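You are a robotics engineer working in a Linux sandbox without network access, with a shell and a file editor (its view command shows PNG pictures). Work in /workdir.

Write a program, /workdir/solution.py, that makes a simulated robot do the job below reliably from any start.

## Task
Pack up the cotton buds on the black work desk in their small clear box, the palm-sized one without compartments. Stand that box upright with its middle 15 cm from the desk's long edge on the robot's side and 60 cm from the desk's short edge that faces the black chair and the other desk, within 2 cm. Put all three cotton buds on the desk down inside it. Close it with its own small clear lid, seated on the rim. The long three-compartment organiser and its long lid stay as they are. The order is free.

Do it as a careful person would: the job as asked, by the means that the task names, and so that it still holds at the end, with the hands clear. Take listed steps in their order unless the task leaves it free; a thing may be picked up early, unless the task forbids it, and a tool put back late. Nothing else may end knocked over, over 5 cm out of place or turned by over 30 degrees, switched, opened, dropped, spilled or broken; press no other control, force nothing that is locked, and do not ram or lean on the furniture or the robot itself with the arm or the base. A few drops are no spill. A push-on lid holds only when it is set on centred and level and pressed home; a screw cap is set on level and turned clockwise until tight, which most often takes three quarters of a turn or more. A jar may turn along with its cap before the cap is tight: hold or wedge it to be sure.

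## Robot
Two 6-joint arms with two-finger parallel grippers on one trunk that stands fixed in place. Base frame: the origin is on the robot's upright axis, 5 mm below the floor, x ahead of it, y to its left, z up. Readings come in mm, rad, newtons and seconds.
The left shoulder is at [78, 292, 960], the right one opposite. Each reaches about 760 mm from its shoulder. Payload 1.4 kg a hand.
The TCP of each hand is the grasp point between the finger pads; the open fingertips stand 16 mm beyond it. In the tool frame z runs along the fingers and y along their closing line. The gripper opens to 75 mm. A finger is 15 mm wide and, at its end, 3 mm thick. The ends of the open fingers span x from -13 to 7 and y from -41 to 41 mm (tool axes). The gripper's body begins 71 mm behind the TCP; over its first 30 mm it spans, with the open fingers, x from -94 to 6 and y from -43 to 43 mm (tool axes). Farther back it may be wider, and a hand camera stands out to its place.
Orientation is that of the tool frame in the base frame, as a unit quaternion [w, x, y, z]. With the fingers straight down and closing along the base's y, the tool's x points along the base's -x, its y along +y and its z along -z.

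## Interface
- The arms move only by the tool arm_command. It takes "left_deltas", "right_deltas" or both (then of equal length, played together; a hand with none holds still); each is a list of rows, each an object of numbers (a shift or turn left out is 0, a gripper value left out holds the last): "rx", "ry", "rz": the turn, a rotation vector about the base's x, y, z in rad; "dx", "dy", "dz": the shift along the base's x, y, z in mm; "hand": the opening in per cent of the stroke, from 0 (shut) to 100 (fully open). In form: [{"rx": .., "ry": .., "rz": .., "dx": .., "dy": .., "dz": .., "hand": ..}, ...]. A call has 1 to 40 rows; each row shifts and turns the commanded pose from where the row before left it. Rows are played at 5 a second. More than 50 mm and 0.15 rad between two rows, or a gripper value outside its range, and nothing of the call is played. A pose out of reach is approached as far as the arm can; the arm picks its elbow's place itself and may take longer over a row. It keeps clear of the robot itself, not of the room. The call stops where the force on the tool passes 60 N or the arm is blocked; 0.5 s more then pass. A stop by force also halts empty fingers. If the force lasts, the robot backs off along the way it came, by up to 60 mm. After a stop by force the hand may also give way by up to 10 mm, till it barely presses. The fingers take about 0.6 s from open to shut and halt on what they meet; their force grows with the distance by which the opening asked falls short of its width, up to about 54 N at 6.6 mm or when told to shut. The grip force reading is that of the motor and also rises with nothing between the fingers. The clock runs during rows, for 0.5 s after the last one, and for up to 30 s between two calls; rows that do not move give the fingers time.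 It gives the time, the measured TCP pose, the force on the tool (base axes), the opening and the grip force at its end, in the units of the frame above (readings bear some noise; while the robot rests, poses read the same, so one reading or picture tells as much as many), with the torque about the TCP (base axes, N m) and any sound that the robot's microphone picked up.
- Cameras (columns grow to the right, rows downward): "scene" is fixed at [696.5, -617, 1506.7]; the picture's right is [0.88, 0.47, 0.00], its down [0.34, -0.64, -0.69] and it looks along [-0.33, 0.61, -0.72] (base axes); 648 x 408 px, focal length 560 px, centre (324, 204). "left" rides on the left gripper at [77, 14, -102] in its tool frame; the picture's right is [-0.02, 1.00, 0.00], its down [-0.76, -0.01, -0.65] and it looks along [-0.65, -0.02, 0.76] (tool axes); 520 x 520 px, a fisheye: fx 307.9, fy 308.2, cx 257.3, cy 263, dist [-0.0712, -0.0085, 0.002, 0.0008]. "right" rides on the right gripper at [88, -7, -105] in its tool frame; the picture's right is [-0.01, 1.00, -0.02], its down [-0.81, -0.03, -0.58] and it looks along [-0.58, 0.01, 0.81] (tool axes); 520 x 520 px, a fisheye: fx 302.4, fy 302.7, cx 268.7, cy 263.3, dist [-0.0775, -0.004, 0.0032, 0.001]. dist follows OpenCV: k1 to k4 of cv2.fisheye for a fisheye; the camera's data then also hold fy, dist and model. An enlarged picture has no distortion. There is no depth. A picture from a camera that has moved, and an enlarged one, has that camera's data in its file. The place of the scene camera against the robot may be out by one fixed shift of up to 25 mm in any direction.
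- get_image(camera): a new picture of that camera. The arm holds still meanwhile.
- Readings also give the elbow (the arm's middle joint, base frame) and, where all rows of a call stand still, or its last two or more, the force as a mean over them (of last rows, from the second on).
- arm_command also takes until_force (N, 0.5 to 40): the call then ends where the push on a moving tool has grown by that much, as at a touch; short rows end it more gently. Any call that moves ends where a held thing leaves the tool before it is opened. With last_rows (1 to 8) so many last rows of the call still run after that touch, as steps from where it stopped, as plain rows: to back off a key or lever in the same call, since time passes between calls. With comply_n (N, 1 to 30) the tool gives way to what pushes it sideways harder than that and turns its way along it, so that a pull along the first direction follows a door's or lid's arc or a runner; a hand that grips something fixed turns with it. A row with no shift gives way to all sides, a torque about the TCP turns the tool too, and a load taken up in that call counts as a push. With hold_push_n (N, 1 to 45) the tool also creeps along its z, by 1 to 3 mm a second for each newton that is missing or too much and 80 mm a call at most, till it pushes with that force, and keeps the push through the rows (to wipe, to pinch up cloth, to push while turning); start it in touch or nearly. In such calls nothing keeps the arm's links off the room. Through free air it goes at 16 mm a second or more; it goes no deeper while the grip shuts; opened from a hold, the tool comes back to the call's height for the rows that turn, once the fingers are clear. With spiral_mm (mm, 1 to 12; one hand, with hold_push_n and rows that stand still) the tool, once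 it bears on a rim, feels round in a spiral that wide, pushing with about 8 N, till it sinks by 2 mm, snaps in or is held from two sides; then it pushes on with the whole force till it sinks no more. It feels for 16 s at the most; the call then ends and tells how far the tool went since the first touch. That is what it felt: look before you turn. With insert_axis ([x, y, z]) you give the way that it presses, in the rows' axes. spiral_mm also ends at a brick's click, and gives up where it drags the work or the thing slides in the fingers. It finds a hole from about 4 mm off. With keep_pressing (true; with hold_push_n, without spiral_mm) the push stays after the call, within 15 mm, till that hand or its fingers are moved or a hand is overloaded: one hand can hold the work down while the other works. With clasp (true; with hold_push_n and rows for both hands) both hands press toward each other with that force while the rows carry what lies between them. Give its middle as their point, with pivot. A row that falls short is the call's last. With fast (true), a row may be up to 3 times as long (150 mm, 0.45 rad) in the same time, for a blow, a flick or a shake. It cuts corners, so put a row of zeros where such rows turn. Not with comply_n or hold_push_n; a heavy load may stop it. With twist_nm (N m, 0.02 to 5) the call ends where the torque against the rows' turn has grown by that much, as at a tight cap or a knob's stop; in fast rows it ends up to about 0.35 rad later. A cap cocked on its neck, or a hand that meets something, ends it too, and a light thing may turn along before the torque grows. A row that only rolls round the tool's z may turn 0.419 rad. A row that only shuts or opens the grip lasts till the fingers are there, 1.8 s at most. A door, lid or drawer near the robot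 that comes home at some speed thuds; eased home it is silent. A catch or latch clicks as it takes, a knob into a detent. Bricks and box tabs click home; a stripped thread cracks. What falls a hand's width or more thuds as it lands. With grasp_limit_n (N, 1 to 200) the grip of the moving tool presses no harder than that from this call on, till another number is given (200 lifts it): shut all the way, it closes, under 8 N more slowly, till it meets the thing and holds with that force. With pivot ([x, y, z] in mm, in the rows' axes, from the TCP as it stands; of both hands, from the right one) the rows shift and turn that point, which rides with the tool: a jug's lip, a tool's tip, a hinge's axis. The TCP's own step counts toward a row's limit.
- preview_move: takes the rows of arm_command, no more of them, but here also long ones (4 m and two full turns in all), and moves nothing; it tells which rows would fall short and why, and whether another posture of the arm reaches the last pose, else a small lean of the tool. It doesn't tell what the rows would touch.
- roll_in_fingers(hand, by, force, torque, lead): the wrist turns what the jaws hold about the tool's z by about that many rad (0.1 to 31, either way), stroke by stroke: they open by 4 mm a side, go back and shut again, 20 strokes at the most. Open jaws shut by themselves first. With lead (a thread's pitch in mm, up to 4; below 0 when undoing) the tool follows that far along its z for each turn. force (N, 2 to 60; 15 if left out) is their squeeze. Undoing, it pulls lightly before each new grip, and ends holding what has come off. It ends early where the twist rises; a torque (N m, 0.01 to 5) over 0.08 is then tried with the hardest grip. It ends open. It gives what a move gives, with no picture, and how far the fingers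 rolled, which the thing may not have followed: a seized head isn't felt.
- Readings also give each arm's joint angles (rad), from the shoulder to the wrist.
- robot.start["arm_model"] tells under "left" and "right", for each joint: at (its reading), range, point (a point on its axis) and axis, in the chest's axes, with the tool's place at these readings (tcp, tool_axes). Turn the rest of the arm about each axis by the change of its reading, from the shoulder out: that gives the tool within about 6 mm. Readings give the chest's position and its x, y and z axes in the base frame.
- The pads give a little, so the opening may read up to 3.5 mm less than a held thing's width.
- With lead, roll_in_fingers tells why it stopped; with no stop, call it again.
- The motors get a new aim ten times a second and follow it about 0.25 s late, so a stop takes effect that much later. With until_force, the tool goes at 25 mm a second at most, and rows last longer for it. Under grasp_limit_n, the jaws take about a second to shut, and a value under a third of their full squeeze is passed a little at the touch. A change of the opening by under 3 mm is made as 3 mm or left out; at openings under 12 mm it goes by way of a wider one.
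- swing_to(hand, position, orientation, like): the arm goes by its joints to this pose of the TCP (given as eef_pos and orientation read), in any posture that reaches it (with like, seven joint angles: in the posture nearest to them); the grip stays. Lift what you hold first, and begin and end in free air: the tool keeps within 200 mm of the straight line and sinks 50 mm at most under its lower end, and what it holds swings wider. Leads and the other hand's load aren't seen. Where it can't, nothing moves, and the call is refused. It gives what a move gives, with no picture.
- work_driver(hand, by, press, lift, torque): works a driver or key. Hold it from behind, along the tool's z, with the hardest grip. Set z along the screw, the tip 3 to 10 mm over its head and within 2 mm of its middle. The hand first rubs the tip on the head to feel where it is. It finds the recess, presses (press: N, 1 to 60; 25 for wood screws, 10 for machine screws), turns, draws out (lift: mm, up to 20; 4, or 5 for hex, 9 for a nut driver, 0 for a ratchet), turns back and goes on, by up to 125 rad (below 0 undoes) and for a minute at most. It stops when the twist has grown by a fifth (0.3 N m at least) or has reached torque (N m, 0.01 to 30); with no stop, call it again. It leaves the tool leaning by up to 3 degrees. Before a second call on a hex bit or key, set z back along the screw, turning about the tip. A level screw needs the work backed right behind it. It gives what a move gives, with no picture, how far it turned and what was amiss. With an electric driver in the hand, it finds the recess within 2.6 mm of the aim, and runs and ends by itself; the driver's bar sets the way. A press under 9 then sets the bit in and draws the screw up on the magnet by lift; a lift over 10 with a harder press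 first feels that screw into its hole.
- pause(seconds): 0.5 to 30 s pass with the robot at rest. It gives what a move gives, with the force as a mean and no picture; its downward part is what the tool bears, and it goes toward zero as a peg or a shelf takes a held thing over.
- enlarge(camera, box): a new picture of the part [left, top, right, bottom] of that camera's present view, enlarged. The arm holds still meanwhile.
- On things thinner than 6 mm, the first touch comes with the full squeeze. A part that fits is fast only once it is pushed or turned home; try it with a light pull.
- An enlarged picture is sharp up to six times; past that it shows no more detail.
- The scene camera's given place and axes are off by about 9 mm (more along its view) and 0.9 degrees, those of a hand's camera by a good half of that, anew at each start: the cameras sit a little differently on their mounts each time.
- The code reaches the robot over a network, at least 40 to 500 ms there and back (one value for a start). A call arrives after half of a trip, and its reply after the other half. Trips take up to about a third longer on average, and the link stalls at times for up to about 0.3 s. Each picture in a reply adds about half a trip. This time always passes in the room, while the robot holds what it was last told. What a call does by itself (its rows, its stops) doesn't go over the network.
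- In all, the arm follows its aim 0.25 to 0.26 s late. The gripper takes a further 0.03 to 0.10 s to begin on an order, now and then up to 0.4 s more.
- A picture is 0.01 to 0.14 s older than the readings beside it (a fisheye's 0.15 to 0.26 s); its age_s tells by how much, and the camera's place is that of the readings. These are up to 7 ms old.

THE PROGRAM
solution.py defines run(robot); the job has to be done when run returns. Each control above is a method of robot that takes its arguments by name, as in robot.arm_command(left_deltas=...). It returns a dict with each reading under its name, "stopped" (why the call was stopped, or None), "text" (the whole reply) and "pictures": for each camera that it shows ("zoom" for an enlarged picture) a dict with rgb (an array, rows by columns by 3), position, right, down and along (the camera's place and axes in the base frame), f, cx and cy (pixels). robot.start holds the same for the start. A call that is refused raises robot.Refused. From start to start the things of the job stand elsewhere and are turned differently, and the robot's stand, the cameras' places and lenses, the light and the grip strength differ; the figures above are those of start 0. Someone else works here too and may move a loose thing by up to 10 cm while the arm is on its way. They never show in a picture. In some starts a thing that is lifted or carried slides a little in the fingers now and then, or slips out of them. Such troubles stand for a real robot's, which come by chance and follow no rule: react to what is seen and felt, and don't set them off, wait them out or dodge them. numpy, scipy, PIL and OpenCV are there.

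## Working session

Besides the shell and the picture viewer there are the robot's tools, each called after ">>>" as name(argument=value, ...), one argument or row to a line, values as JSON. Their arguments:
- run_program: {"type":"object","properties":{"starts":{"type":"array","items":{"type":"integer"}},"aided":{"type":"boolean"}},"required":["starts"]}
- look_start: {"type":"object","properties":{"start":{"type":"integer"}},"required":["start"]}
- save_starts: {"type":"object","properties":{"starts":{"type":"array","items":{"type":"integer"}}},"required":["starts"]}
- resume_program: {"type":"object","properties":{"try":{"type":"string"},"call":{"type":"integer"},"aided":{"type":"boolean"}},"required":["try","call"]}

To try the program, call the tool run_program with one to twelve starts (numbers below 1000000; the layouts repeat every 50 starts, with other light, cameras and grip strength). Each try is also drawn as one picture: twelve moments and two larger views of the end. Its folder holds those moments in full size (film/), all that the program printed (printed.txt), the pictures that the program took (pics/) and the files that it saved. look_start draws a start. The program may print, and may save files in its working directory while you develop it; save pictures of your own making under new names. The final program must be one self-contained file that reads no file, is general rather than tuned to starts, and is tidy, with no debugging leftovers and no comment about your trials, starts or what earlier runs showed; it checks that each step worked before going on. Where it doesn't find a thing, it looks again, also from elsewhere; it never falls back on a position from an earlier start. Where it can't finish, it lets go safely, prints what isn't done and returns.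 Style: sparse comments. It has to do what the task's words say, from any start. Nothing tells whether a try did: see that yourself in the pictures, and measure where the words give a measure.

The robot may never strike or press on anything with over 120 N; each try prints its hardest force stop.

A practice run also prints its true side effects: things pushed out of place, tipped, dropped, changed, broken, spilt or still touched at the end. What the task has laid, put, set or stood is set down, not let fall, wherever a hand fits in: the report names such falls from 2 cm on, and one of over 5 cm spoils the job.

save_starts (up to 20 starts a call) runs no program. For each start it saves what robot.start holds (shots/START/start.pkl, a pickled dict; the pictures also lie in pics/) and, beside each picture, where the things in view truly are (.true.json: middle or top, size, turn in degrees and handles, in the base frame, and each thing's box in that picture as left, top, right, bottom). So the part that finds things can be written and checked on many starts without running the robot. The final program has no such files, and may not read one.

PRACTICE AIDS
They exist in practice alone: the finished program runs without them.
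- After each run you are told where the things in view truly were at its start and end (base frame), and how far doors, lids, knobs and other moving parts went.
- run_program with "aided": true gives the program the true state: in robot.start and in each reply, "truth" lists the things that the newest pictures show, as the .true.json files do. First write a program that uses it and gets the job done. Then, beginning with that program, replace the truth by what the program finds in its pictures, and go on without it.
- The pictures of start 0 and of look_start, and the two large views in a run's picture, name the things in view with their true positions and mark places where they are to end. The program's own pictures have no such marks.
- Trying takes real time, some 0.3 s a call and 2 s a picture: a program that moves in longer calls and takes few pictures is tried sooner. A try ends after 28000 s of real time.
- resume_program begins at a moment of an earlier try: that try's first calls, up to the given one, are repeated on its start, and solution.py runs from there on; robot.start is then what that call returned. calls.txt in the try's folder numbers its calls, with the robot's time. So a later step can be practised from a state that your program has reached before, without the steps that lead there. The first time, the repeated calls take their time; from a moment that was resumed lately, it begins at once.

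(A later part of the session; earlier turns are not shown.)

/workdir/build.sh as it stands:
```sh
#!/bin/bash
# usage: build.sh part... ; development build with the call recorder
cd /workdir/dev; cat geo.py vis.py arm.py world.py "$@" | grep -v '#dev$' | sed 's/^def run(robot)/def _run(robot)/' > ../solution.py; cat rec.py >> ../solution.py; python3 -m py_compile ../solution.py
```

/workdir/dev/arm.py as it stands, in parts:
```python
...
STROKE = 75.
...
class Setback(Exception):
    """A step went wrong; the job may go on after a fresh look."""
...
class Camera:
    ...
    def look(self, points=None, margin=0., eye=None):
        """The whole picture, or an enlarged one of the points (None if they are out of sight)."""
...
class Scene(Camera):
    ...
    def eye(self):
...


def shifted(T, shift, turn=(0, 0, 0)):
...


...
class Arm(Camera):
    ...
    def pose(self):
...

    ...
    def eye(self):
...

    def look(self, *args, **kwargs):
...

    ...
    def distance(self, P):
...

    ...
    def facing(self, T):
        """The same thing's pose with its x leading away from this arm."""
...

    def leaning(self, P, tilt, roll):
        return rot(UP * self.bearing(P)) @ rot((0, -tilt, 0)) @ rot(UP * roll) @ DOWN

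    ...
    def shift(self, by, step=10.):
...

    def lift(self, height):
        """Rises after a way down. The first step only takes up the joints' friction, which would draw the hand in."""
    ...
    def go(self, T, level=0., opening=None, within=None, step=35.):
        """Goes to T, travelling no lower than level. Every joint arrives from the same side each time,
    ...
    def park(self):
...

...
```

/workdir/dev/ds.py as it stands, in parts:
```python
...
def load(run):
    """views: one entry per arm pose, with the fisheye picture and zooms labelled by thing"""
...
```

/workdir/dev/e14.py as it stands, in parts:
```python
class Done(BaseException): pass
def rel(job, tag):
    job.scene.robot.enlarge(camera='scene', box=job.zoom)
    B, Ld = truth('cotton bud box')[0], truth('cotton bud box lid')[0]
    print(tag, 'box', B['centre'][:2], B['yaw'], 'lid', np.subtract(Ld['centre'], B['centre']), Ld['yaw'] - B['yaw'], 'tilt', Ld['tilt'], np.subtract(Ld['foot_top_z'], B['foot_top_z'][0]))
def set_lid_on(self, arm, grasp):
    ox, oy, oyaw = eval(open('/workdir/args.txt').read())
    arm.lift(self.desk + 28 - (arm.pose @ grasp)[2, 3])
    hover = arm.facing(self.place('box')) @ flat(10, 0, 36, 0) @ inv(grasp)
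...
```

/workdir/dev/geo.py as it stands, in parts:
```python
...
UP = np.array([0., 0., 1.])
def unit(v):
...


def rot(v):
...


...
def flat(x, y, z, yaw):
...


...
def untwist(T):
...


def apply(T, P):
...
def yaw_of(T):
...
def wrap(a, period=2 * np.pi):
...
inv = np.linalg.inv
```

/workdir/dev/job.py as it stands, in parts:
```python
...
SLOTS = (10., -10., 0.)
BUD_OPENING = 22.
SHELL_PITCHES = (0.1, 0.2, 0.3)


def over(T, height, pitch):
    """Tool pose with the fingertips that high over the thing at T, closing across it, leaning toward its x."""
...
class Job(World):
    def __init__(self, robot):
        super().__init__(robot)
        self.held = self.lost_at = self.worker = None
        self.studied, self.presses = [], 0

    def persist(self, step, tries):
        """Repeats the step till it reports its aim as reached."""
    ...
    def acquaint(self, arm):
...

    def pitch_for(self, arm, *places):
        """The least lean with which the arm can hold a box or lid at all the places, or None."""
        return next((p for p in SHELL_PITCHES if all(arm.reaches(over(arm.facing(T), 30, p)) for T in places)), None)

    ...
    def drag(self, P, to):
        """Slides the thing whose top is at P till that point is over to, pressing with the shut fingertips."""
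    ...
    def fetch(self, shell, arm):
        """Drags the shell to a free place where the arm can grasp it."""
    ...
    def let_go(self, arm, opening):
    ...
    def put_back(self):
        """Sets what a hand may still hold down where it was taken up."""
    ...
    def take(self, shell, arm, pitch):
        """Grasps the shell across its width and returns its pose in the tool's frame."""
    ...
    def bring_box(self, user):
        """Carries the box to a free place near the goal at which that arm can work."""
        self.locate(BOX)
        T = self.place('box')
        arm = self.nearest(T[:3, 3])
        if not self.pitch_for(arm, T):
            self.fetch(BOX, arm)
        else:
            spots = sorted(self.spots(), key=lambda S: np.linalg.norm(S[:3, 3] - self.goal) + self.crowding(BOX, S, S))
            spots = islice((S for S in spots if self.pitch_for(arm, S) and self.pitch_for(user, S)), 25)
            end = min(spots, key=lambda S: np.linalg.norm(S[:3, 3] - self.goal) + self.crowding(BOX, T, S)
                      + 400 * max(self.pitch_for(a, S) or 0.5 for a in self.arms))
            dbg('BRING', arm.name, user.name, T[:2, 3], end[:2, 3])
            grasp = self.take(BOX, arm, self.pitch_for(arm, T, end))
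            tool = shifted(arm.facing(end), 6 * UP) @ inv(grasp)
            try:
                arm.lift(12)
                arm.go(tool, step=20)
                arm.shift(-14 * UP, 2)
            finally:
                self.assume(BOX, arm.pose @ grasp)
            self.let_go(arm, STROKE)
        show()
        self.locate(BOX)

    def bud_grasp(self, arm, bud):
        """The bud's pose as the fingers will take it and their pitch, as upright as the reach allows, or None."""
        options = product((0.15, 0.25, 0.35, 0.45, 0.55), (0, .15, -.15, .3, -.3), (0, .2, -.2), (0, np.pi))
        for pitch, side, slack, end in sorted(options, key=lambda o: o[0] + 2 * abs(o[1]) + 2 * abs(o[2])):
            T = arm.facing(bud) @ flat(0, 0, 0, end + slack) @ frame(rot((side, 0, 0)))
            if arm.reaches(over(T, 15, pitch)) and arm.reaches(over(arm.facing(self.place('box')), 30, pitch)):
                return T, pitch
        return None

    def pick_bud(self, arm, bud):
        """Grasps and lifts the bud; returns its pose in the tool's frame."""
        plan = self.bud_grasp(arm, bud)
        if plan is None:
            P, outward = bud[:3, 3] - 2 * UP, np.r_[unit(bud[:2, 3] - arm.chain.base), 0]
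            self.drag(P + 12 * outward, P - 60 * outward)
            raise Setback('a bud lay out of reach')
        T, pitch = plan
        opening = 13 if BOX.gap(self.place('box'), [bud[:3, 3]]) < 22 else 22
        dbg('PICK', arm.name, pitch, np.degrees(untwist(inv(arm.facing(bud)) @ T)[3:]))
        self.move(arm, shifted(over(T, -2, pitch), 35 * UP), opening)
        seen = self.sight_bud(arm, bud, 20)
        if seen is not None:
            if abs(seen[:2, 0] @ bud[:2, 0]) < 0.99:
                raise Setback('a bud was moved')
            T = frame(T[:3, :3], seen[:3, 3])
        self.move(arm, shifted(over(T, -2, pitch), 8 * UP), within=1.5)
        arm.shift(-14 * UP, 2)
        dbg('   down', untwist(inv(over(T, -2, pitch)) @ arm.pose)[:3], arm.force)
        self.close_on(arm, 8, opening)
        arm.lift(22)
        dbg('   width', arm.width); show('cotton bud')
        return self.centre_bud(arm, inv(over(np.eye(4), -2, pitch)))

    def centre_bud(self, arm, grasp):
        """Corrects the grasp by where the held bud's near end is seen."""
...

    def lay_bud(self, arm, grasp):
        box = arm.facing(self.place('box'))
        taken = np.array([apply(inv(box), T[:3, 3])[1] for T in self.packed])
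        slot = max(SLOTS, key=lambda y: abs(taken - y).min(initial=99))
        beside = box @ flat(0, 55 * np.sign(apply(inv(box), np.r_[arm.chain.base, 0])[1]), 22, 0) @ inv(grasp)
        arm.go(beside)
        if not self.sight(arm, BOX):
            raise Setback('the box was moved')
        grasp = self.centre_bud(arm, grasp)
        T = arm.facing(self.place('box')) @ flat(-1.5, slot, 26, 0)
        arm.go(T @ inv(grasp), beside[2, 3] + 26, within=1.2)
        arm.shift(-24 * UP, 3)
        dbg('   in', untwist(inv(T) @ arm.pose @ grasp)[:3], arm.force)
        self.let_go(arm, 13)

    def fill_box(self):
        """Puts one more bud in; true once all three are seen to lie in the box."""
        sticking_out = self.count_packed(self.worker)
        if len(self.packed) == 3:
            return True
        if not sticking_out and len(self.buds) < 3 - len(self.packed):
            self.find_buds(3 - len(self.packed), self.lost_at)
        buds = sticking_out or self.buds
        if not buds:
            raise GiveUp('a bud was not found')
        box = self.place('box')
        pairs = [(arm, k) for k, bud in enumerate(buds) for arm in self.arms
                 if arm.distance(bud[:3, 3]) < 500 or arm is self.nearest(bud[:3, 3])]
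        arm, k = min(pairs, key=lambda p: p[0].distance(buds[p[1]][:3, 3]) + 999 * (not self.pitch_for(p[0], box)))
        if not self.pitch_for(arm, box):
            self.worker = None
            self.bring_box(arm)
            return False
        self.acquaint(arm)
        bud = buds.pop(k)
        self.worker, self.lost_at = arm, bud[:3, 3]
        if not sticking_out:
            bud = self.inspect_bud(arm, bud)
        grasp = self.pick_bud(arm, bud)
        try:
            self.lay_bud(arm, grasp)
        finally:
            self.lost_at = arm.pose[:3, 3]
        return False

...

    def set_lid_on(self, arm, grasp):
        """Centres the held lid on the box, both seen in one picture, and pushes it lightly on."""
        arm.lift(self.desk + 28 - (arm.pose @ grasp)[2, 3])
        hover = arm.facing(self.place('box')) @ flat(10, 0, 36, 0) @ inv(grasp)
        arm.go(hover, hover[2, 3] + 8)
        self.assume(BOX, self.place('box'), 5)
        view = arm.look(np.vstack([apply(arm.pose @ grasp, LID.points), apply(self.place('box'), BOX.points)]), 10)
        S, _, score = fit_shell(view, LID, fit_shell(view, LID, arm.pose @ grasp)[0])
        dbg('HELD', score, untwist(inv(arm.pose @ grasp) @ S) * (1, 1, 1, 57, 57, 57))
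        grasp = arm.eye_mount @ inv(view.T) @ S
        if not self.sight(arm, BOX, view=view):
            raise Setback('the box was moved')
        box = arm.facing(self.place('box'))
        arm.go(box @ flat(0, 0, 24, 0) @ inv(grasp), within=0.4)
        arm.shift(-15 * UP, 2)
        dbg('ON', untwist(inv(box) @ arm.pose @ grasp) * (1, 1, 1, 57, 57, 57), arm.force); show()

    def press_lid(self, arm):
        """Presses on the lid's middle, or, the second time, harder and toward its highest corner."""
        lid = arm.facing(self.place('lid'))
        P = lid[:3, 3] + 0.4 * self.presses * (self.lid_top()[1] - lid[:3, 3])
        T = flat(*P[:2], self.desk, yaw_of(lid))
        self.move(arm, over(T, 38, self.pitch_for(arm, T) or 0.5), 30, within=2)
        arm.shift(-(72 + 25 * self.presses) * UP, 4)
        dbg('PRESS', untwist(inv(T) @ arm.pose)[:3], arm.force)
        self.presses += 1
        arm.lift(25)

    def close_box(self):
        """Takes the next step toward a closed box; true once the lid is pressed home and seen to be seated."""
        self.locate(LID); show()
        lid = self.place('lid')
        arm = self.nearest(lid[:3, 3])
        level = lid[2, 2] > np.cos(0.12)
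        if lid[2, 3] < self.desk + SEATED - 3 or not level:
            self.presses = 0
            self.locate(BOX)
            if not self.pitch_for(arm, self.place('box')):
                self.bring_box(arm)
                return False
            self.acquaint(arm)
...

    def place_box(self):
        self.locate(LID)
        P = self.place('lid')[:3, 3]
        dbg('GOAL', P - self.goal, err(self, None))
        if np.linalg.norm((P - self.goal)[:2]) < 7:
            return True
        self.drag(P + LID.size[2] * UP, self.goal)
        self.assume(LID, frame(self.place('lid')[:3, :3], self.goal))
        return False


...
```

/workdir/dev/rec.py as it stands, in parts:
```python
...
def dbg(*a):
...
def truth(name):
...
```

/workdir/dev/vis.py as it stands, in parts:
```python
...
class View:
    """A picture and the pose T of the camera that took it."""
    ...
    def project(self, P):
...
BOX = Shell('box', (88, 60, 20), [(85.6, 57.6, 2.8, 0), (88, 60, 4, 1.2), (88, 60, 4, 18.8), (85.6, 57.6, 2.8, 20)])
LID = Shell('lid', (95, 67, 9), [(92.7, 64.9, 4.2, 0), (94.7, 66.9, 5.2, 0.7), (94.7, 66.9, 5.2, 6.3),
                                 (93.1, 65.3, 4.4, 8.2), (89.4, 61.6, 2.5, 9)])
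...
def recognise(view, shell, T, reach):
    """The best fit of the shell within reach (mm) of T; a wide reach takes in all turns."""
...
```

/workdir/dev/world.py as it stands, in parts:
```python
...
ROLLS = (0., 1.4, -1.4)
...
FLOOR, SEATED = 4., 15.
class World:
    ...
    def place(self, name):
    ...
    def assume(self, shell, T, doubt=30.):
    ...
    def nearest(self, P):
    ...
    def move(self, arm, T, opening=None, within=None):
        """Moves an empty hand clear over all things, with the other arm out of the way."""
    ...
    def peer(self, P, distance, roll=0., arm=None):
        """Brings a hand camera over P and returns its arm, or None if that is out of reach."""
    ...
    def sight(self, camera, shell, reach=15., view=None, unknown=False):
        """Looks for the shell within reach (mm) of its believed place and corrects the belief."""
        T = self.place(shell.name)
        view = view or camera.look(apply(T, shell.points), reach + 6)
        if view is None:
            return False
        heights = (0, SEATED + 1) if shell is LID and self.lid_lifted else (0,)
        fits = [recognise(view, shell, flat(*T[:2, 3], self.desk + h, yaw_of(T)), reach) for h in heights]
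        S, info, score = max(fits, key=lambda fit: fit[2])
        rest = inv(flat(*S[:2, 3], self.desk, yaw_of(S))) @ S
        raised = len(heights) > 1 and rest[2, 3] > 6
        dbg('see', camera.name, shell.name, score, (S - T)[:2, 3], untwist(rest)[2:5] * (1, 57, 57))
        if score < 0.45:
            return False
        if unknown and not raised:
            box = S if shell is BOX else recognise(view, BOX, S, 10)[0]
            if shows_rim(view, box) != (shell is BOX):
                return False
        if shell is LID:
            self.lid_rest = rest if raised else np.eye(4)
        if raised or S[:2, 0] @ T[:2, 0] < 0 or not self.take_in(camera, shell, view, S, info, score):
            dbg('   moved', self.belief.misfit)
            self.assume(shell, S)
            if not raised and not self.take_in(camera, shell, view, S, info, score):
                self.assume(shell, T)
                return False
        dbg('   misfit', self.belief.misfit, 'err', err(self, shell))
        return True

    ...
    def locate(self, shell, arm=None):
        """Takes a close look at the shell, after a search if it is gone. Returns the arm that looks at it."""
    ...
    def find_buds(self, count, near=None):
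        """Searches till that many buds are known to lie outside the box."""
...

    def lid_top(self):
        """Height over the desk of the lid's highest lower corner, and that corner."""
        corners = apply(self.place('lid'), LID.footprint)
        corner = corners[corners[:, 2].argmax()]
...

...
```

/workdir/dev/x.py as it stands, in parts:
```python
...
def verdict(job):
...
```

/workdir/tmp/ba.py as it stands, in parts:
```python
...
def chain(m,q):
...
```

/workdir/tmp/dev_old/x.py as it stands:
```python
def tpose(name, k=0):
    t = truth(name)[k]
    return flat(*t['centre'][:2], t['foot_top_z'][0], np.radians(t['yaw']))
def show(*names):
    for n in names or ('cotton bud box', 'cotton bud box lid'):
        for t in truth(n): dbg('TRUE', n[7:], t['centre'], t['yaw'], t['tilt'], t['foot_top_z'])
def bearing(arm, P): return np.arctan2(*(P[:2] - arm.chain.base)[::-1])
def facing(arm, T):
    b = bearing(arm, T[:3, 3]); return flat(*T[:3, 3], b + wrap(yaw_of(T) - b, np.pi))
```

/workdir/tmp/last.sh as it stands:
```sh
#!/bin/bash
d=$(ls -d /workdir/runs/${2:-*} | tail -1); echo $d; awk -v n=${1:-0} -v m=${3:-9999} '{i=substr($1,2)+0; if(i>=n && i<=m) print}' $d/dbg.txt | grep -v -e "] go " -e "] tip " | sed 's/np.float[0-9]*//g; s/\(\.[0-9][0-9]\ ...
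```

```bash
cd /workdir && tmp/last.sh 186 020_start25 208 | grep -v misfit; n=$(grep -n "TAKE lid" runs/020_start15/dbg.txt | head -1 | sed 's/.*\[\([0-9]*\)\] TAKE.*/\1/'); tmp/last.sh $n 020_start15 $((n+22)) | grep -v -e misfit -e moved;  n=$(grep -n "TAKE lid" runs/020_start8/dbg.txt | head -1 | sed 's/.*\[\([0-9]*\)\] TAKE.*/\1/'); tmp/last.sh $((n-10)) 020_start8 $((n+22)) | grep -v -e misfit -e moved
```

```text
/workdir/runs/020_start25
[186] lift 25 [-9.52 0.94 25.1 ] [ 0.96 3.96 -0.04]
[186] TRUE bud box [447.0, 7.0, 756.0] 3.0 0 [746.0, 766.0]
[186] TRUE bud box lid [529.0, 159.0, 750.0] 127.0 0 [746.0, 755.0]
[188] see left lid 0.82 [18.36 -2.76] [ 0.52 -0.16 0.3 ]
[188] TRUE bud box [447.0, 7.0, 756.0] 3.0 0 [746.0, 766.0]
[188] TRUE bud box lid [529.0, 159.0, 750.0] 127.0 0 [746.0, 755.0]
[190] see left box 0.88 [-0.22 -0.58] [-0.15 -0.59 -0.06]
[192] see left lid 0.79 [-4.37 -3.24] [-1.82 0.11 0.4 ]
[196] TAKE lid left 0.1 66.7 [ 1.36 0.58 16.38] [-6.4 1.6 2.5]
[197] lift 28.0 [-1.32 1.89 26.4 ] [0.23 1.95 0.16]
[199] HELD 0.57 [ 0.15 0.4 -1.54 0.28 0.47 -0.01]
[199] see left box 0.51 [3.12 8.11] [-4.1 -1.61 -4.45]
[203] ON [-0.14 0.15 18.91 0.01 -0.16 0.03] [ 0.7 -1.8 4.9]
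[203] TRUE bud box [447.0, 7.0, 756.0] 3.0 0 [746.0, 766.0]
[203] TRUE bud box lid [448.0, 14.0, 770.0] -178.0 0 [765.0, 775.0]
[205] lift 35 [ 0.32 0.24 41.3 ] [ 0.24 1.78 -0.17]
[207] see left lid 0.74 [ 0.03 -3.83] [20.28 -5.17 3. ]
[207] moved 2.96
[207] TRUE bud box [448.0, 1.0, 756.0] 3.0 0 [746.0, 766.0]
[207] TRUE bud box lid [449.0, 10.0, 770.0] -178.0 6 [759.0, 780.0]
/workdir/runs/020_start15
[203] TAKE lid left 0.1 66.6 [ 0.32 1.13 18.64] [ 0.6 -0.5 3.9]
[204] lift 28.0 [-1.77 -0.35 23.8 ] [-0.05 2.05 0. ]
[206] HELD 0.6 [-0.18 1.04 0.08 0.38 -0.29 -0.03]
[206] see left box 0.8 [0.47 0.27] [ 0.03 0.11 -0.13]
[208] ON [ 0.77 -0.39 18.84 -0.06 0. -0.05] [-1.3 0.3 6.8]
[208] TRUE bud box [382.0, 79.0, 753.0] 4.0 0 [743.0, 763.0]
[208] TRUE bud box lid [610.0, 50.0, 748.0] 27.0 0 [743.0, 752.0]
[210] lift 35 [ 2.02 0.05 38.5 ] [0.02 1.31 0.01]
[212] see left lid 0.89 [-0.77 0.82] [17.41 0.18 3.47]
[212] TRUE bud box [382.0, 79.0, 753.0] 4.0 0 [743.0, 763.0]
[212] TRUE bud box lid [610.0, 50.0, 748.0] 27.0 0 [743.0, 752.0]
[214] PRESS [ 2.37 -0.28 38.13] [-4.3 2.1 31.8]
[215] lift 25 [-2.82 -0.83 26.9 ] [-0.09 1.08 -0.12]
[217] see left lid 0.89 [ 1.68 -1.15] [17.38 0.22 3.58]
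[217] TRUE bud box [382.0, 79.0, 753.0] 4.0 0 [743.0, 763.0]
[217] TRUE bud box lid [610.0, 50.0, 748.0] 27.0 0 [743.0, 752.0]
[219] see left lid 0.85 [-0.01 0.4 ] [17.7 0.22 3.39]
[219] SEAT [(20.64)]
[219] TRUE bud box [382.0, 79.0, 753.0] 4.0 0 [743.0, 763.0]
[219] TRUE bud box lid [610.0, 50.0, 748.0] 27.0 0 [743.0, 752.0]
[221] see left lid 0.8 [-0.56 0.36] [17.2 -0.17 3.16]
[221] SEAT [(20.64), (19.93)]
[221] TRUE bud box [382.0, 79.0, 753.0] 4.0 0 [743.0, 763.0]
[221] TRUE bud box lid [610.0, 50.0, 748.0] 27.0 0 [743.0, 752.0]
[223] see left lid 0.8 [ 0.2 -0.04] [17.8 1.42 3.07]
[223] SEAT [(20.64), (19.93), (21.19)]
[223] TRUE bud box [383.0, 78.0, 753.0] 4.0 0 [743.0, 763.0]
[223] TRUE bud box lid [384.0, 78.0, 765.0] 3.0 3 [758.0, 772.0]
[225] PRESS [ 0.01 -0.28 35.48] [-7.3 5.3 46.7]
/workdir/runs/020_start8
[168] lift 25 [-13.69 -1.42 26.3 ] [ 0.13 5.21 -0.23]
[168] TRUE bud box [457.0, -1.0, 758.0] 0.0 0 [748.0, 768.0]
[168] TRUE bud box lid [537.0, -159.0, 753.0] -105.0 0 [748.0, 757.0]
[170] see right lid 0.82 [18.65 2.9 ] [-0.02 -0.08 0.27]
[170] TRUE bud box [457.0, -1.0, 758.0] 0.0 0 [748.0, 768.0]
[170] TRUE bud box lid [537.0, -159.0, 753.0] -105.0 0 [748.0, 757.0]
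[172] see right box 0.84 [0.25 1.3 ] [-0.07 0.28 0.01]
[174] see right lid 0.77 [-0.8 1.36] [-1.22 0.23 -0.46]
[177] TAKE lid right 0.1 66.6 [ 0.43 -0.77 18.1 ] [-3.3 -0.6 2.2]
[178] lift 28.0 [ 0.83 -0.36 27.1 ] [0.09 1.75 0.01]
[180] HELD 0.56 [ 0.33 -0.78 -0.62 -0.61 0.7 -0.43]
[180] see right box 0.45 [-1.58 7.43] [4.24 1.63 4.4 ]
[184] lift 35 [ 3.02 -0.38 43.8 ] [-0.03 0.72 0.03]
[186] see right lid 0.64 [-2.76 3.79] [ 2.06 -1.83 -2.21]
[186] TRUE bud box [457.0, -1.0, 758.0] 0.0 0 [748.0, 768.0]
[186] TRUE bud box lid [540.0, -160.0, 753.0] -105.0 0 [748.0, 757.0]
[188] see right box 0.85 [0.5 0.91] [0.09 0.31 0.24]
[191] see left lid 0.61 [ 0.29 -2.88] [-0.43 1.79 -4.73]
[196] TAKE lid left 0.1 59.8 [ 0.67 0.06 17.33] [-2.3 1.9 0.5]
[198] lift 35 [ 1.21 1.7 49.9 ] [0.26 0.78 0.03]
[198] SETBACK the fingers missed the lid
```

```bash
cd /workdir && python3 tmp/lay.py | cut -c1-170; python3 - <<'EOF'
import json,glob
names={}
for s in range(30):
    for f in glob.glob(f'/workdir/shots/{s}/pics/*scene*.true.json'):
        d=json.load(open(f)); d=d if isinstance(d,list) else d.get('things',d)
        for t in d:
            c=t.get('centre') or t.get('middle') or t.get('top')
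            names.setdefault(t['name'],[]).append(c)
import numpy as np
for n,v in names.items():
    v=np.array(v); print(n,len(v),v.min(0),v.max(0))
EOF
```

```text
0 b407,264/3 b415,-27/-77 b514,349/-76 B475,-127/4 L588,-124/-56 G525,121 z755 a3
1 b357,-3/64 b428,196/41 b586,70/-89 B401,-124/-3 L582,-150/29 practice tile559,397/-18 G445,44 z758 a-1
2 b387,225/-58 b397,28/-25 b637,214/31 B471,-126/-2 L674,-108/54 G503,-5 z752 a-2
3 b376,126/-52 b468,-70/62 b546,321/-77 B480,-187/9 L659,-92/73 G476,78 z754 a6
4 b376,94/-38 b397,-155/-81 b591,96/-19 B416,-318/-1 L589,-108/-30 G476,20 z748 a-4
5 b400,-117/46 b407,248/63 b527,183/-90 B387,-257/-1 L603,-135/61 G459,50 z755 a5
6 b338,-112/-31 b448,74/-72 b540,10/-68 B380,-306/-7 L478,-186/-66 G449,-18 z742 a-6
7 b394,-155/0 b455,208/-4 b486,151/-32 B370,-222/-8 L519,-185/-82 practice tile616,272/-16 G463,-15 z749 a-3
8 b407,234/-3 b435,-169/49 b684,153/-81 B441,-249/0 L670,-28/76 G500,39 z748 a1
9 b318,172/-79 b338,47/-13 b386,288/-74 B376,-143/-1 L616,-107/23 G446,113 z748 a4
10 b493,-169/88 b589,37/-33 b636,151/-31 B434,-250/-4 L602,-188/15 G527,-40 z741 a-5
11 b403,184/33 b418,4/28 b473,293/-85 B520,-109/-4 L632,102/-24 practice tile624,423/42 G510,85 z760 a2
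12 b339,61/43 b342,238/9 b421,217/-48 B336,-239/3 L538,-183/-39 practice tile556,407/-26 G444,48 z750 a1
13 b363,76/-82 b460,134/-8 b529,320/26 B376,-102/0 L521,-116/-32 practice tile566,402/-25 G453,64 z749 a-1
14 b432,-44/15 b568,172/-10 b602,231/-49 B402,-243/0 L676,-178/63 G530,32 z758 a-5
15 b307,52/-79 b426,228/-56 b634,253/-78 B457,-186/7 L533,9/26 G440,128 z743 a4
16 b376,91/-75 b402,329/38 b608,137/-26 B462,-169/-1 L524,-73/-86 G491,124 z759 a4
17 b353,-100/-76 b408,309/66 b559,142/-9 B405,-206/1 L589,38/-27 practice tile606,466/2 G434,113 z749 a6
18 b375,103/-64 b408,299/-51 b541,387/0 B422,20/8 L485,-90/-39 practice tile636,441/54 G502,130 z759 a4
19 b363,189/48 b369,2/-15 b580,159/77 B441,-55/6 L596,-133/-51 practice tile627,330/-28 G490,37 z758 a1
20 b395,-194/-4 b402,227/4 b477,161/74 B382,-318/-6 L586,-252/-55 G484,8 z759 a-5
21 b368,-177/62 b409,229/-35 b576,229/-63 B442,-271/-5 L631,31/27 G492,38 z758 a-3
22 b465,264/-79 b509,-61/-90 b573,230/45 B439,-20/-4 L596,-145/66 practice tile643,389/17 G514,50 z752 a0
23 b487,-61/-89 b494,344/88 b591,332/36 B506,-165/9 L640,-64/15 G505,109 z747 a5
24 b408,-44/-43 b435,33/-76 b656,44/-67 B410,-224/-6 L581,-101/51 G506,45 z745 a-3
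25 b378,333/89 b430,154/67 b645,189/-43 B502,-128/1 L704,41/-51 practice tile631,431/-52 G521,128 z746 a3
26 b412,125/-49 b424,27/70 b651,297/-64 B455,-115/7 L626,28/65 G527,119 z746 a3
27 b386,57/88 b464,349/-54 b676,253/48 B520,-187/11 L582,-16/-17 G524,101 z760 a6
28 b420,58/-23 b463,207/-65 b644,277/60 B525,-59/2 L689,-65/-83 G512,25 z759 a-2
29 b331,59/-34 b433,275/69 b598,291/-8 B389,-180/7 L572,-117/-10 practice tile527,425/-10 G455,84 z745 a6
cotton bud box 30 [ 336. -318.  751.] [525.  20. 770.]
work desk 30 [639. -52. 741.] [736. 151. 760.]
cotton bud 90 [ 307. -194.  743.] [684. 387. 762.]
cotton bud box lid 30 [ 478. -252.  745.] [704. 102. 764.]
nail sticker sheet 9 [ 625. -416.  742.] [ 711. -288.  759.]
practice tile 11 [527. 272. 750.] [643. 466. 765.]
black bead pouch 1 [ 720. -344.  749.] [ 720. -344.  749.]
silver stud pouch 1 [ 724. -194.  745.] [ 724. -194.  745.]
empty film wrapper 1 [ 739. -254.  745.] [ 739. -254.  745.]
pink bead pouch 1 [727.  73. 752.] [727.  73. 752.]
sixty second key 1 [551. 589. 839.] [551. 589. 839.]
```

View /workdir/start0/pics/000_scene.png

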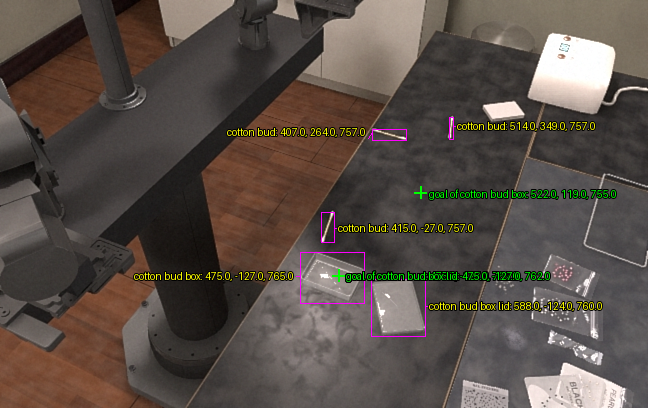

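```bash
cd /workdir && grep -n -E "PICK|down|width|stick|SETBACK|DRAG" runs/020_start27/dbg.txt | sed 's/  */ /g' | cut -c1-120 | sed -n '9,26p'; grep -E "PICK|  down" runs/020_start{8,15,25,0,1}/dbg.txt | sed 's/  */ /g; s/runs.020_//; s/.dbg.txt//' | cut -c1-120
```

```text
174:[131] width 1.6
178:[132] stick 7.43
183:[135] stick 6.27
200:[144] PICK left 0.35 [-17.19 -0. -0. ]
207:[148] down [-1.51 -1.01 -2.42] [0.3 0.5 6.5]
209:[150] width 1.6
213:[151] stick 0.12
215:[151] SETBACK the bud is not in the fingers
233:[163] PICK left 0.55 [-8.59 0. -0. ]
239:[167] down [-1.98 -0.98 -0.38] [ 2.7 -1.2 3.9]
241:[169] width 1.6
245:[170] stick 0.35
247:[170] SETBACK the bud is not in the fingers
265:[182] PICK left 0.55 [-8.59 0. -0. ]
271:[186] down [ 0.24 0.25 -0.63] [ 6.3 -1.5 4.9]
273:[188] width 1.6
277:[189] stick 0.29
279:[189] SETBACK the bud is not in the fingers
start8:[46] PICK right 0.15 [ 0. 0. -0.]
start8:[50] down [-1.71 -0.16 -1.71] [-0.8 0.4 5.9]
start8:[68] PICK right 0.15 [ 0. 0. -0.]
start8:[72] down [-0.8 0.21 -1.79] [-1.5 0.7 6.1]
start8:[115] PICK left 0.15 [ 0. 0. -0.]
start8:[119] down [-1.2 0.3 -0.61] [-1.4 0.5 7. ]
start8:[136] PICK left 0.55 [17.13 1.72 11.37]
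start8:[140] down [-4.02 3.76 -3.02] [-8.6 0.8 4.2]
start15:[60] PICK right 0.15 [ 0. 0. -0.]
start15:[64] down [-1.15 0.55 -2.72] [-0.9 -1.2 6.8]
start15:[105] PICK left 0.15 [ 0. 0. -0.]
start15:[109] down [-1.03 0.37 -0.75] [-1.6 0.5 6.5]
start15:[124] PICK left 0.15 [17.19 0. 0. ]
start15:[128] down [-0.48 1.74 -4.86] [-5.2 0.4 5.5]
start25:[83] PICK left 0.15 [0. 0. 0.]
start25:[89] down [-0.24 0.25 -0.52] [-0.2 0.6 8.1]
start25:[106] PICK left 0.15 [ 0. 0. -0.]
start25:[111] down [-0.5 0.3 -0.13] [-3.2 0.2 7.5]
start25:[126] PICK left 0.55 [0. 0. 0.]
start25:[130] down [-2.77 1.34 -4.48] [-5.6 0.3 4. ]
start0:[46] PICK right 0.15 [0. 0. 0.]
start0:[50] down [-1.1 -1.43 -1.84] [0.8 2.3 3.8]
start0:[91] PICK left 0.15 [ 0. 0. -0.]
start0:[95] down [-0.67 -0. -0.82] [-1.1 -1. 7.3]
start0:[110] PICK left 0.15 [ 0. 0. -0.]
start0:[114] down [-0.01 0.98 -2.59] [-0.7 -0.1 6. ]
start0:[141] PICK left 0.15 [0. 0. 0.]
start0:[145] down [ 0.58 -0.54 -2.67] [-2.5 0.7 5.7]
start1:[62] PICK right 0.15 [0. 0. 0.]
start1:[66] down [-1.35 -0.39 -2.05] [-0.8 -0.1 4.9]
start1:[107] PICK left 0.35 [ 8.59 -0. -0. ]
start1:[112] down [-1.15 1.2 -3.33] [ 2.1 -0.3 3.9]
start1:[141] PICK left 0.15 [ 0. 0. -0.]
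start1:[145] down [-0.25 -0.15 0.09] [-1. -0.3 5.7]
```

```bash
cd /workdir && cp dev/job.py tmp/job_020.py && cp dev/world.py tmp/world_020.py && python3 - <<'EOF'
import re
p='dev/job.py'; s=open(p).read()
a=s.index('    def set_lid_on'); b=s.index('    def place_box')
s=s[:a]+'''    def set_lid_on(self, arm, grasp):
        """Lays the held lid on the rim, a little toward the arm, so that two sides of its skirt drop past the walls."""
        arm.lift(self.desk + 26 - (arm.pose @ grasp)[2, 3])
        box = self.approach_box(arm, grasp, 15, 80, 30)
        view = arm.look(apply(arm.pose @ grasp, LID.points), 12)
        S, _, score = recognise(view, LID, arm.pose @ grasp, 15)
        dbg('HELD', score, untwist(inv(arm.pose @ grasp) @ S) * (1, 1, 1, 57, 57, 57))
        if score < 0.45:
            raise Setback('the lid is not in the fingers')
        grasp = arm.eye_mount @ inv(view.T) @ S
        self.low_sides = [arm.near_side(box) * box[:3, 1], -box[:3, 0]]
        arm.go(shifted(box, 24 * UP + 4 * sum(self.low_sides)) @ inv(grasp), arm.pose[2, 3] + 20, within=1.2)
        arm.shift(-5 * UP, 2)
        self.assume(LID, arm.pose @ grasp)
        dbg('ON', untwist(inv(box) @ arm.pose @ grasp) * (1, 1, 1, 57, 57, 57), arm.force); rel(self, 'ON')

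    def nudge_lid(self, arm, side):
        """Pushes the lid from that side till its skirt bears on the box's wall, which centres it."""
        lid = self.place('lid')
        half = LID.size[:2] @ abs(side @ lid[:3, :2]) / 2
        T = arm.facing(flat(*(lid[:3, 3] + (half + 12) * side)[:2], self.desk, np.arctan2(side[1], side[0])))
        self.move(arm, over(T, 9, self.pitch_for(arm, T, pitches=(0.3, 0.4, 0.5)) or 0.6), 30, within=2)
        arm.shift(-24 * side, 3)
        arm.shift(14 * side, 5)
        arm.lift(20)
        self.assume(LID, shifted(lid, -12 * side))
        self.nudged.append(side)
        rel(self, 'NUDGE')

    def press_lid(self, arm):
        lid = arm.facing(self.place('lid'))
        T = flat(*lid[:2, 3], self.desk, yaw_of(lid))
        self.move(arm, over(T, 38, self.pitch_for(arm, T) or 0.5), 30, within=2)
        arm.shift(-(75 + 20 * min(self.presses, 1)) * UP, 4)
        dbg('PRESS', untwist(inv(T) @ arm.pose)[:3], arm.force)
        self.presses, self.nudged = self.presses + 1, []
        arm.lift(25)
        rel(self, 'PRESSED')

    def lay_lid(self, arm):
        """Takes the lid from where it lies and centres it on the box."""
        pitch = self.pitch_for(arm, self.place('lid'), self.place('box'))
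        if not pitch:
            return self.fetch(LID, arm)
        grasp = self.take(LID, arm, pitch)
        self.lid_lifted, self.presses, self.nudged = True, 0, []
        self.set_lid_on(arm, grasp)
        self.let_go(arm, STROKE)
        rel(self, 'FREE')
        for side in self.low_sides:
            self.nudge_lid(arm, side)

    def close_box(self):
        """Takes the next step toward a closed box; true once the lid is pressed home and seen to be seated."""
        self.locate(LID)
        arm = self.nearest(self.place('lid')[:3, 3])
        if self.lid_rest[2, 3] < SEATED - 3:
            self.locate(BOX)
            if not self.pitch_for(arm, self.place('box')):
                self.bring_box(arm)
            elif self.lid_rest[2, 3]:
                self.fetch(LID, arm)
            else:
                self.acquaint(arm)
                self.lay_lid(arm)
            return False
        gap, low_sides = self.lie_of_lid()
        if gap < 2.8 and self.presses:
            return True
        loose = [side for side in low_sides if all(side @ done < 0.7 for done in self.nudged)]
        if self.presses >= 3 or gap > 2.8 and not low_sides:
            self.assume(BOX, self.place('lid'), 5)
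            self.lay_lid(arm)
        elif loose:
            self.nudge_lid(arm, loose[0])
        else:
            self.press_lid(arm)
        return False

'''+s[b:]
a=s.index('    def lay_bud'); b=s.index('    def fill_box')
s=s[:a]+'''    def approach_box(self, arm, grasp, ahead, aside, height):
        """Brings the held thing beside the box and returns the box's pose as seen from there."""
        box = arm.facing(self.place('box'))
        arm.go(box @ flat(ahead, aside * arm.near_side(box), height, 0) @ inv(grasp))
        if not self.sight(arm, BOX):
            raise Setback('the box was moved')
        return arm.facing(self.place('box'))

    def lay_bud(self, arm, grasp):
        taken = apply(inv(arm.facing(self.place('box'))), np.reshape([T[:3, 3] for T in self.packed], (-1, 3)))[:, 1]
        slot = max(SLOTS, key=lambda y: abs(taken - y).min(initial=99))
        T = self.approach_box(arm, grasp, 0, 55, 22) @ flat(-1.5, slot, 26, 0)
        grasp = self.centre_bud(arm, grasp)
        arm.go(T @ inv(grasp), arm.pose[2, 3] + 26, within=1.2)
        arm.shift(-24 * UP, 3)
        dbg('   in', untwist(inv(T) @ arm.pose @ grasp)[:3], arm.force)
        self.let_go(arm, 13)

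'''+s[b:]
s=s.replace('''    def pitch_for(self, arm, *places):''','''    def pitch_for(self, arm, *places, pitches=(0.1, 0.2, 0.3)):''').replace('for p in SHELL_PITCHES','for p in pitches').replace('BUD_OPENING = 22.\nSHELL_PITCHES = (0.1, 0.2, 0.3)\n','')
s=s.replace("self.studied, self.presses = [], 0","self.studied, self.nudged, self.presses, self.misses = [], [], 0, 0")
s=s.replace('''        if plan is None:
            P, outward = bud[:3, 3] - 2 * UP, np.r_[unit(bud[:2, 3] - arm.chain.base), 0]
            self.drag(P + 12 * outward, P - 60 * outward)
            raise Setback('a bud lay out of reach')
        T, pitch = plan
''','''        if plan is None or self.misses % 2 and arm.distance(bud[:3, 3]) > 560:
            P, inward = bud[:3, 3] - 2 * UP, arm.near_side(bud) * bud[:3, 1]
            self.misses = 0
            self.drag(P - 14 * inward, P + 60 * inward)
            raise Setback('a bud lay out of reach')
        T, pitch = plan
        self.misses += 1
''')
s=s.replace("options = product((0.15, 0.25, 0.35, 0.45, 0.55),","options = product(np.arange(0.15, 0.7, 0.1),")
s=s.replace('''        arm.shift(-14 * UP, 2)
        dbg('   down\'''','''        arm.shift(-(12 + 12 * pitch + 20 * abs(T[2, 1])) * UP, 2)
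        dbg('   down\'''')
s=s.replace('''        grasp = self.pick_bud(arm, bud)
''','''        grasp = self.pick_bud(arm, bud)
        self.misses = 0
''')
open(p,'w').write(s)

p='dev/arm.py'; s=open(p).read()
s=s.replace('''    def leaning(self''','''    def near_side(self, T):
        """1 if the y of the thing at T leads toward this arm, else -1."""
        return np.sign(T[:2, 1] @ (self.chain.base - T[:2, 3]))

    def leaning(self''')
open(p,'w').write(s)

p='dev/world.py'; s=open(p).read()
a=s.index('    def lid_top')
s=s[:a]+'''    def lie_of_lid(self):
        """How far the lid's highest corner stands above its seat, and the sides toward which it slopes down."""
        seen = []
        for roll in ROLLS:
            arm = self.peer(self.place('lid')[:3, 3], 190, roll)
            if arm and self.sight(arm, LID, 6) and self.lid_rest[2, 3]:
                lid = self.place('lid')
                seen.append((apply(lid, LID.footprint)[:, 2].max() - self.desk - SEATED, *lid[:3, 2]))
                if seen[0][0] < 1.8:
                    break
        if not seen:
            raise Setback('the lid was lost from sight')
        gap, *normal = np.median(seen, axis=0)
        dbg('LIE', np.array(seen)[:, 0], np.array(normal) * 57)
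        sides = [rot(UP * (yaw_of(lid) + k * np.pi / 2))[:, 0] for k in (1, 3, 0, 2)]
        return gap, [side for side in sides if side @ normal > 0.03]
'''
s=s.replace("if unknown and not raised:","if (unknown or len(heights) > 1) and not raised:")
open(p,'w').write(s)

p='dev/x.py'; s=open(p).read()
s+='''def rel(job, tag):
    if not truth('work desk'): return
    uv = View(job.scene.lens, job.scene.eye()).project(job.place('lid')[:3, 3])
    job.scene.robot.enlarge(camera='scene', box=np.clip(np.r_[uv - 45, uv + 45], 0, (648, 408) * 2).astype(int).tolist())
    B, Ld = truth('cotton bud box')[0], truth('cotton bud box lid')[0]
    dbg('REL', tag, 'box', B['centre'][:2], B['yaw'], 'lid', np.subtract(Ld['centre'], B['centre']), wrap(Ld['yaw'] - B['yaw'], 180), 'tilt', Ld['tilt'], np.subtract(Ld['foot_top_z'], B['foot_top_z'][0]), 'belief', (job.place('lid')[:2, 3] - Ld['centre'][:2]).round())
'''
open(p,'w').write(s)
EOF
cat > dev/e15.py <<'EOF'
def _run(robot):
    job = Job(robot)
    try:
        job.persist(job.survey, 3)
        job.find_buds(3)
        job.persist(lambda: job.pitch_for(job.left, job.place('box')) or job.bring_box(job.left), 4)
        job.persist(job.close_box, 12)
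    except GiveUp as reason:
        print('Not done:', reason)
    job.put_back()
    for arm in job.arms:
        arm.park()
    verdict(job)
EOF
./build.sh x.py job.py; grep -n "self.assume(LID" dev/job.py
```

```text
271:        self.assume(LID, arm.pose @ grasp)
283:        self.assume(LID, shifted(lid, -12 * side))
344:        self.assume(LID, frame(self.place('lid')[:3, :3], self.goal))
```

```bash
cd /workdir && sed -i 's/arm.pose\[2, 3\] + 20, within=1.2/arm.pose[2, 3] + 16, within=1.2/' dev/job.py && ./build.sh x.py job.py && cat > tmp/rel.sh <<'EOF'
#!/bin/bash
for d in /workdir/runs/$1_start${2:-*}; do echo "== $(basename $d)"; grep -E "${3:-REL|LIE|HELD|SETBACK|STOP|DRAG|REACH}" $d/dbg.txt | sed 's/  */ /g; s/\.0\b//g; s/\. / /g; s/\.\]/]/g; s/REL //; s/box \[[^]]*\] [-0-9]* //' | cut -c1-130; done
EOF
chmod +x tmp/rel.sh
```

```text
(no output)
```

>>> run_program(
  starts=[1,15,27],
  aided=true,
)

```text
start 1: the program ran to its end; ended at 1022 s after 389 calls; force stops 0; side effects: none; picture: runs/023_start1/film.png
truly, at the start (base frame, mm): cotton bud box middle [401.0, -124.0, 768.0], turned -3.0 degrees; work desk top [652.0, 47.0, 758.0], turned -91.0 degrees; cotton bud middle [428.0, 196.0, 760.0], turned -139.0 degrees; cotton bud middle [357.0, -3.0, 760.0], turned 64.0 degrees; cotton bud middle [586.0, 70.0, 760.0], turned 91.0 degrees; cotton bud box lid middle [582.0, -150.0, 763.0], turned 29.0 degrees; nail sticker sheet middle [658.0, -317.0, 759.0], its own corners [[635.0, -363.0, 758.0], [696.0, -352.0, 758.0], [681.0, -271.0, 758.0], [620.0, -283.0, 758.0]], 100% lying open; practice tile middle [559.0, 397.0, 763.0], turned -18.0 degrees
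truly, at the end (base frame, mm): cotton bud box middle [444.0, 80.0, 768.0], turned 7.0 degrees; work desk top [652.0, 47.0, 758.0], turned -91.0 degrees; cotton bud middle [444.0, 55.0, 764.0], turned -173.0 degrees; cotton bud middle [441.0, 65.0, 764.0], turned 5.0 degrees; cotton bud middle [443.0, 60.0, 764.0], turned -173.0 degrees; cotton bud box lid middle [449.0, 35.0, 773.0], turned 7.0 degrees; practice tile middle [559.0, 397.0, 763.0], turned -18.0 degrees; sixty second key middle [616.0, 502.0, 848.0], slid to -0.0 (shut 0.0, open 2.0); thirty second key middle [617.0, 586.0, 848.0], slid to -0.0 (shut 0.0, open 2.0); nail lamp middle [651.0, 544.0, 803.0], turned -91.0 degrees
truly, parts that move: sixty second key slides from 0 (shut) to 2 (open) mm: -0 at the start, -0 to -0 on the way, -0 at the end; thirty second key slides from 0 (shut) to 2 (open) mm: -0 at the start, -0 to -0 on the way, -0 at the end
VERDICT goal [-2. 36.] buds 3 lid [  5. -45.   5.] 18 setbacks 3 sets 2 presses 2

start 15: the program ran to its end; ended at 1085 s after 372 calls; force stops 0; side effects: sticker sheet was pushed out of place; picture: runs/023_start15/film.png
truly, at the start (base frame, mm): cotton bud box middle [457.0, -186.0, 753.0], turned 7.0 degrees; work desk top [646.0, 149.0, 743.0], turned -86.0 degrees; cotton bud middle [426.0, 228.0, 745.0], turned -56.0 degrees; cotton bud middle [307.0, 52.0, 745.0], turned 101.0 degrees; cotton bud middle [634.0, 253.0, 745.0], turned 102.0 degrees; cotton bud box lid middle [533.0, 9.0, 748.0], turned 26.0 degrees
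truly, at the end (base frame, mm): cotton bud box middle [415.0, 110.0, 753.0], turned 2.0 degrees; work desk top [646.0, 149.0, 743.0], turned -86.0 degrees; cotton bud middle [410.0, 99.0, 749.0], turned 2.0 degrees; cotton bud middle [412.0, 125.0, 749.0], turned 4.0 degrees; cotton bud middle [413.0, 110.0, 749.0], turned -179.0 degrees; cotton bud box lid middle [402.0, 89.0, 766.0], turned -1.0 degrees; sixty second key middle [574.0, 599.0, 833.0], slid to -0.0 (shut 0.0, open 2.0); practice tile middle [574.0, 449.0, 748.0], turned 21.0 degrees; thirty second key middle [568.0, 683.0, 833.0], slid to -0.0 (shut 0.0, open 2.0); nail sticker sheet middle [526.0, -226.0, 744.0], its own corners [[504.0, -273.0, 743.0], [565.0, -260.0, 743.0], [547.0, -180.0, 743.0], [487.0, -193.0, 743.0]], 100% lying open
truly, parts that move: sixty second key slides from 0 (shut) to 2 (open) mm: -0 at the start, -0 to -0 on the way, -0 at the end; thirty second key slides from 0 (shut) to 2 (open) mm: -0 at the start, -0 to -0 on the way, -0 at the end
Not done: the lid was moved
VERDICT goal [-26. -18.] buds 3 lid [-13. -21.  13.] 8 setbacks 6 sets 1 presses 2

start 27: the program crashed; ended at 624 s after 243 calls; force stops 0; side effects: none; picture: runs/023_start27/film.png
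truly, at the start (base frame, mm): cotton bud box middle [520.0, -187.0, 769.0], turned 11.0 degrees; work desk top [729.0, 129.0, 760.0], turned -84.0 degrees; cotton bud middle [464.0, 349.0, 762.0], turned 126.0 degrees; cotton bud middle [386.0, 57.0, 762.0], turned 88.0 degrees; cotton bud middle [676.0, 253.0, 762.0], turned 48.0 degrees; cotton bud box lid middle [582.0, -16.0, 764.0], turned -17.0 degrees
truly, at the end (base frame, mm): cotton bud box middle [445.0, 34.0, 769.0], turned 6.0 degrees; work desk top [729.0, 129.0, 760.0], turned -84.0 degrees; cotton bud middle [448.0, 23.0, 766.0], turned -173.0 degrees; cotton bud middle [444.0, 46.0, 766.0], turned 6.0 degrees; cotton bud middle [446.0, 34.0, 766.0], turned 7.0 degrees; cotton bud box lid middle [582.0, -16.0, 764.0], turned -17.0 degrees; sixty second key middle [641.0, 577.0, 849.0], slid to -0.0 (shut 0.0, open 2.0)
truly, parts that move: sixty second key slides from 0 (shut) to 2 (open) mm: -0 at the start, -0 to -0 on the way, -0 at the end; thirty second key slides from 0 (shut) to 2 (open) mm: -0 at the start, -0 to -0 on the way, -0 at the end
Not done: a pose was out of reach
Traceback (most recent call last):
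  File "solution.py", line 1453, in run
    try: _run(Rec(robot, old))
         ~~~~^^^^^^^^^^^^^^^^^
  File "solution.py", line 1410, in _run
    arm.park()
    ~~~~~~~~^^
  File "solution.py", line 766, in park
    self.go(frame(DOWN, (250, self.side * 450, 1000)), 890, STROKE)
    ~~~~~~~^^^^^^^^^^^^^^^^^^^^^^^^^^^^^^^^^^^^^^^^^^^^^^^^^^^^^^^^
  File "solution.py", line 755, in go
    self.play(way + straight(way[-1], goal, 3) + [goal], opening)
    ~~~~~~~~~^^^^^^^^^^^^^^^^^^^^^^^^^^^^^^^^^^^^^^^^^^^^^^^^^^^^
  File "solution.py", line 705, in play
    raise Setback(reply['stopped'] or 'a pose was out of reach')
<run_path>.Setback: a pose was out of reach
```

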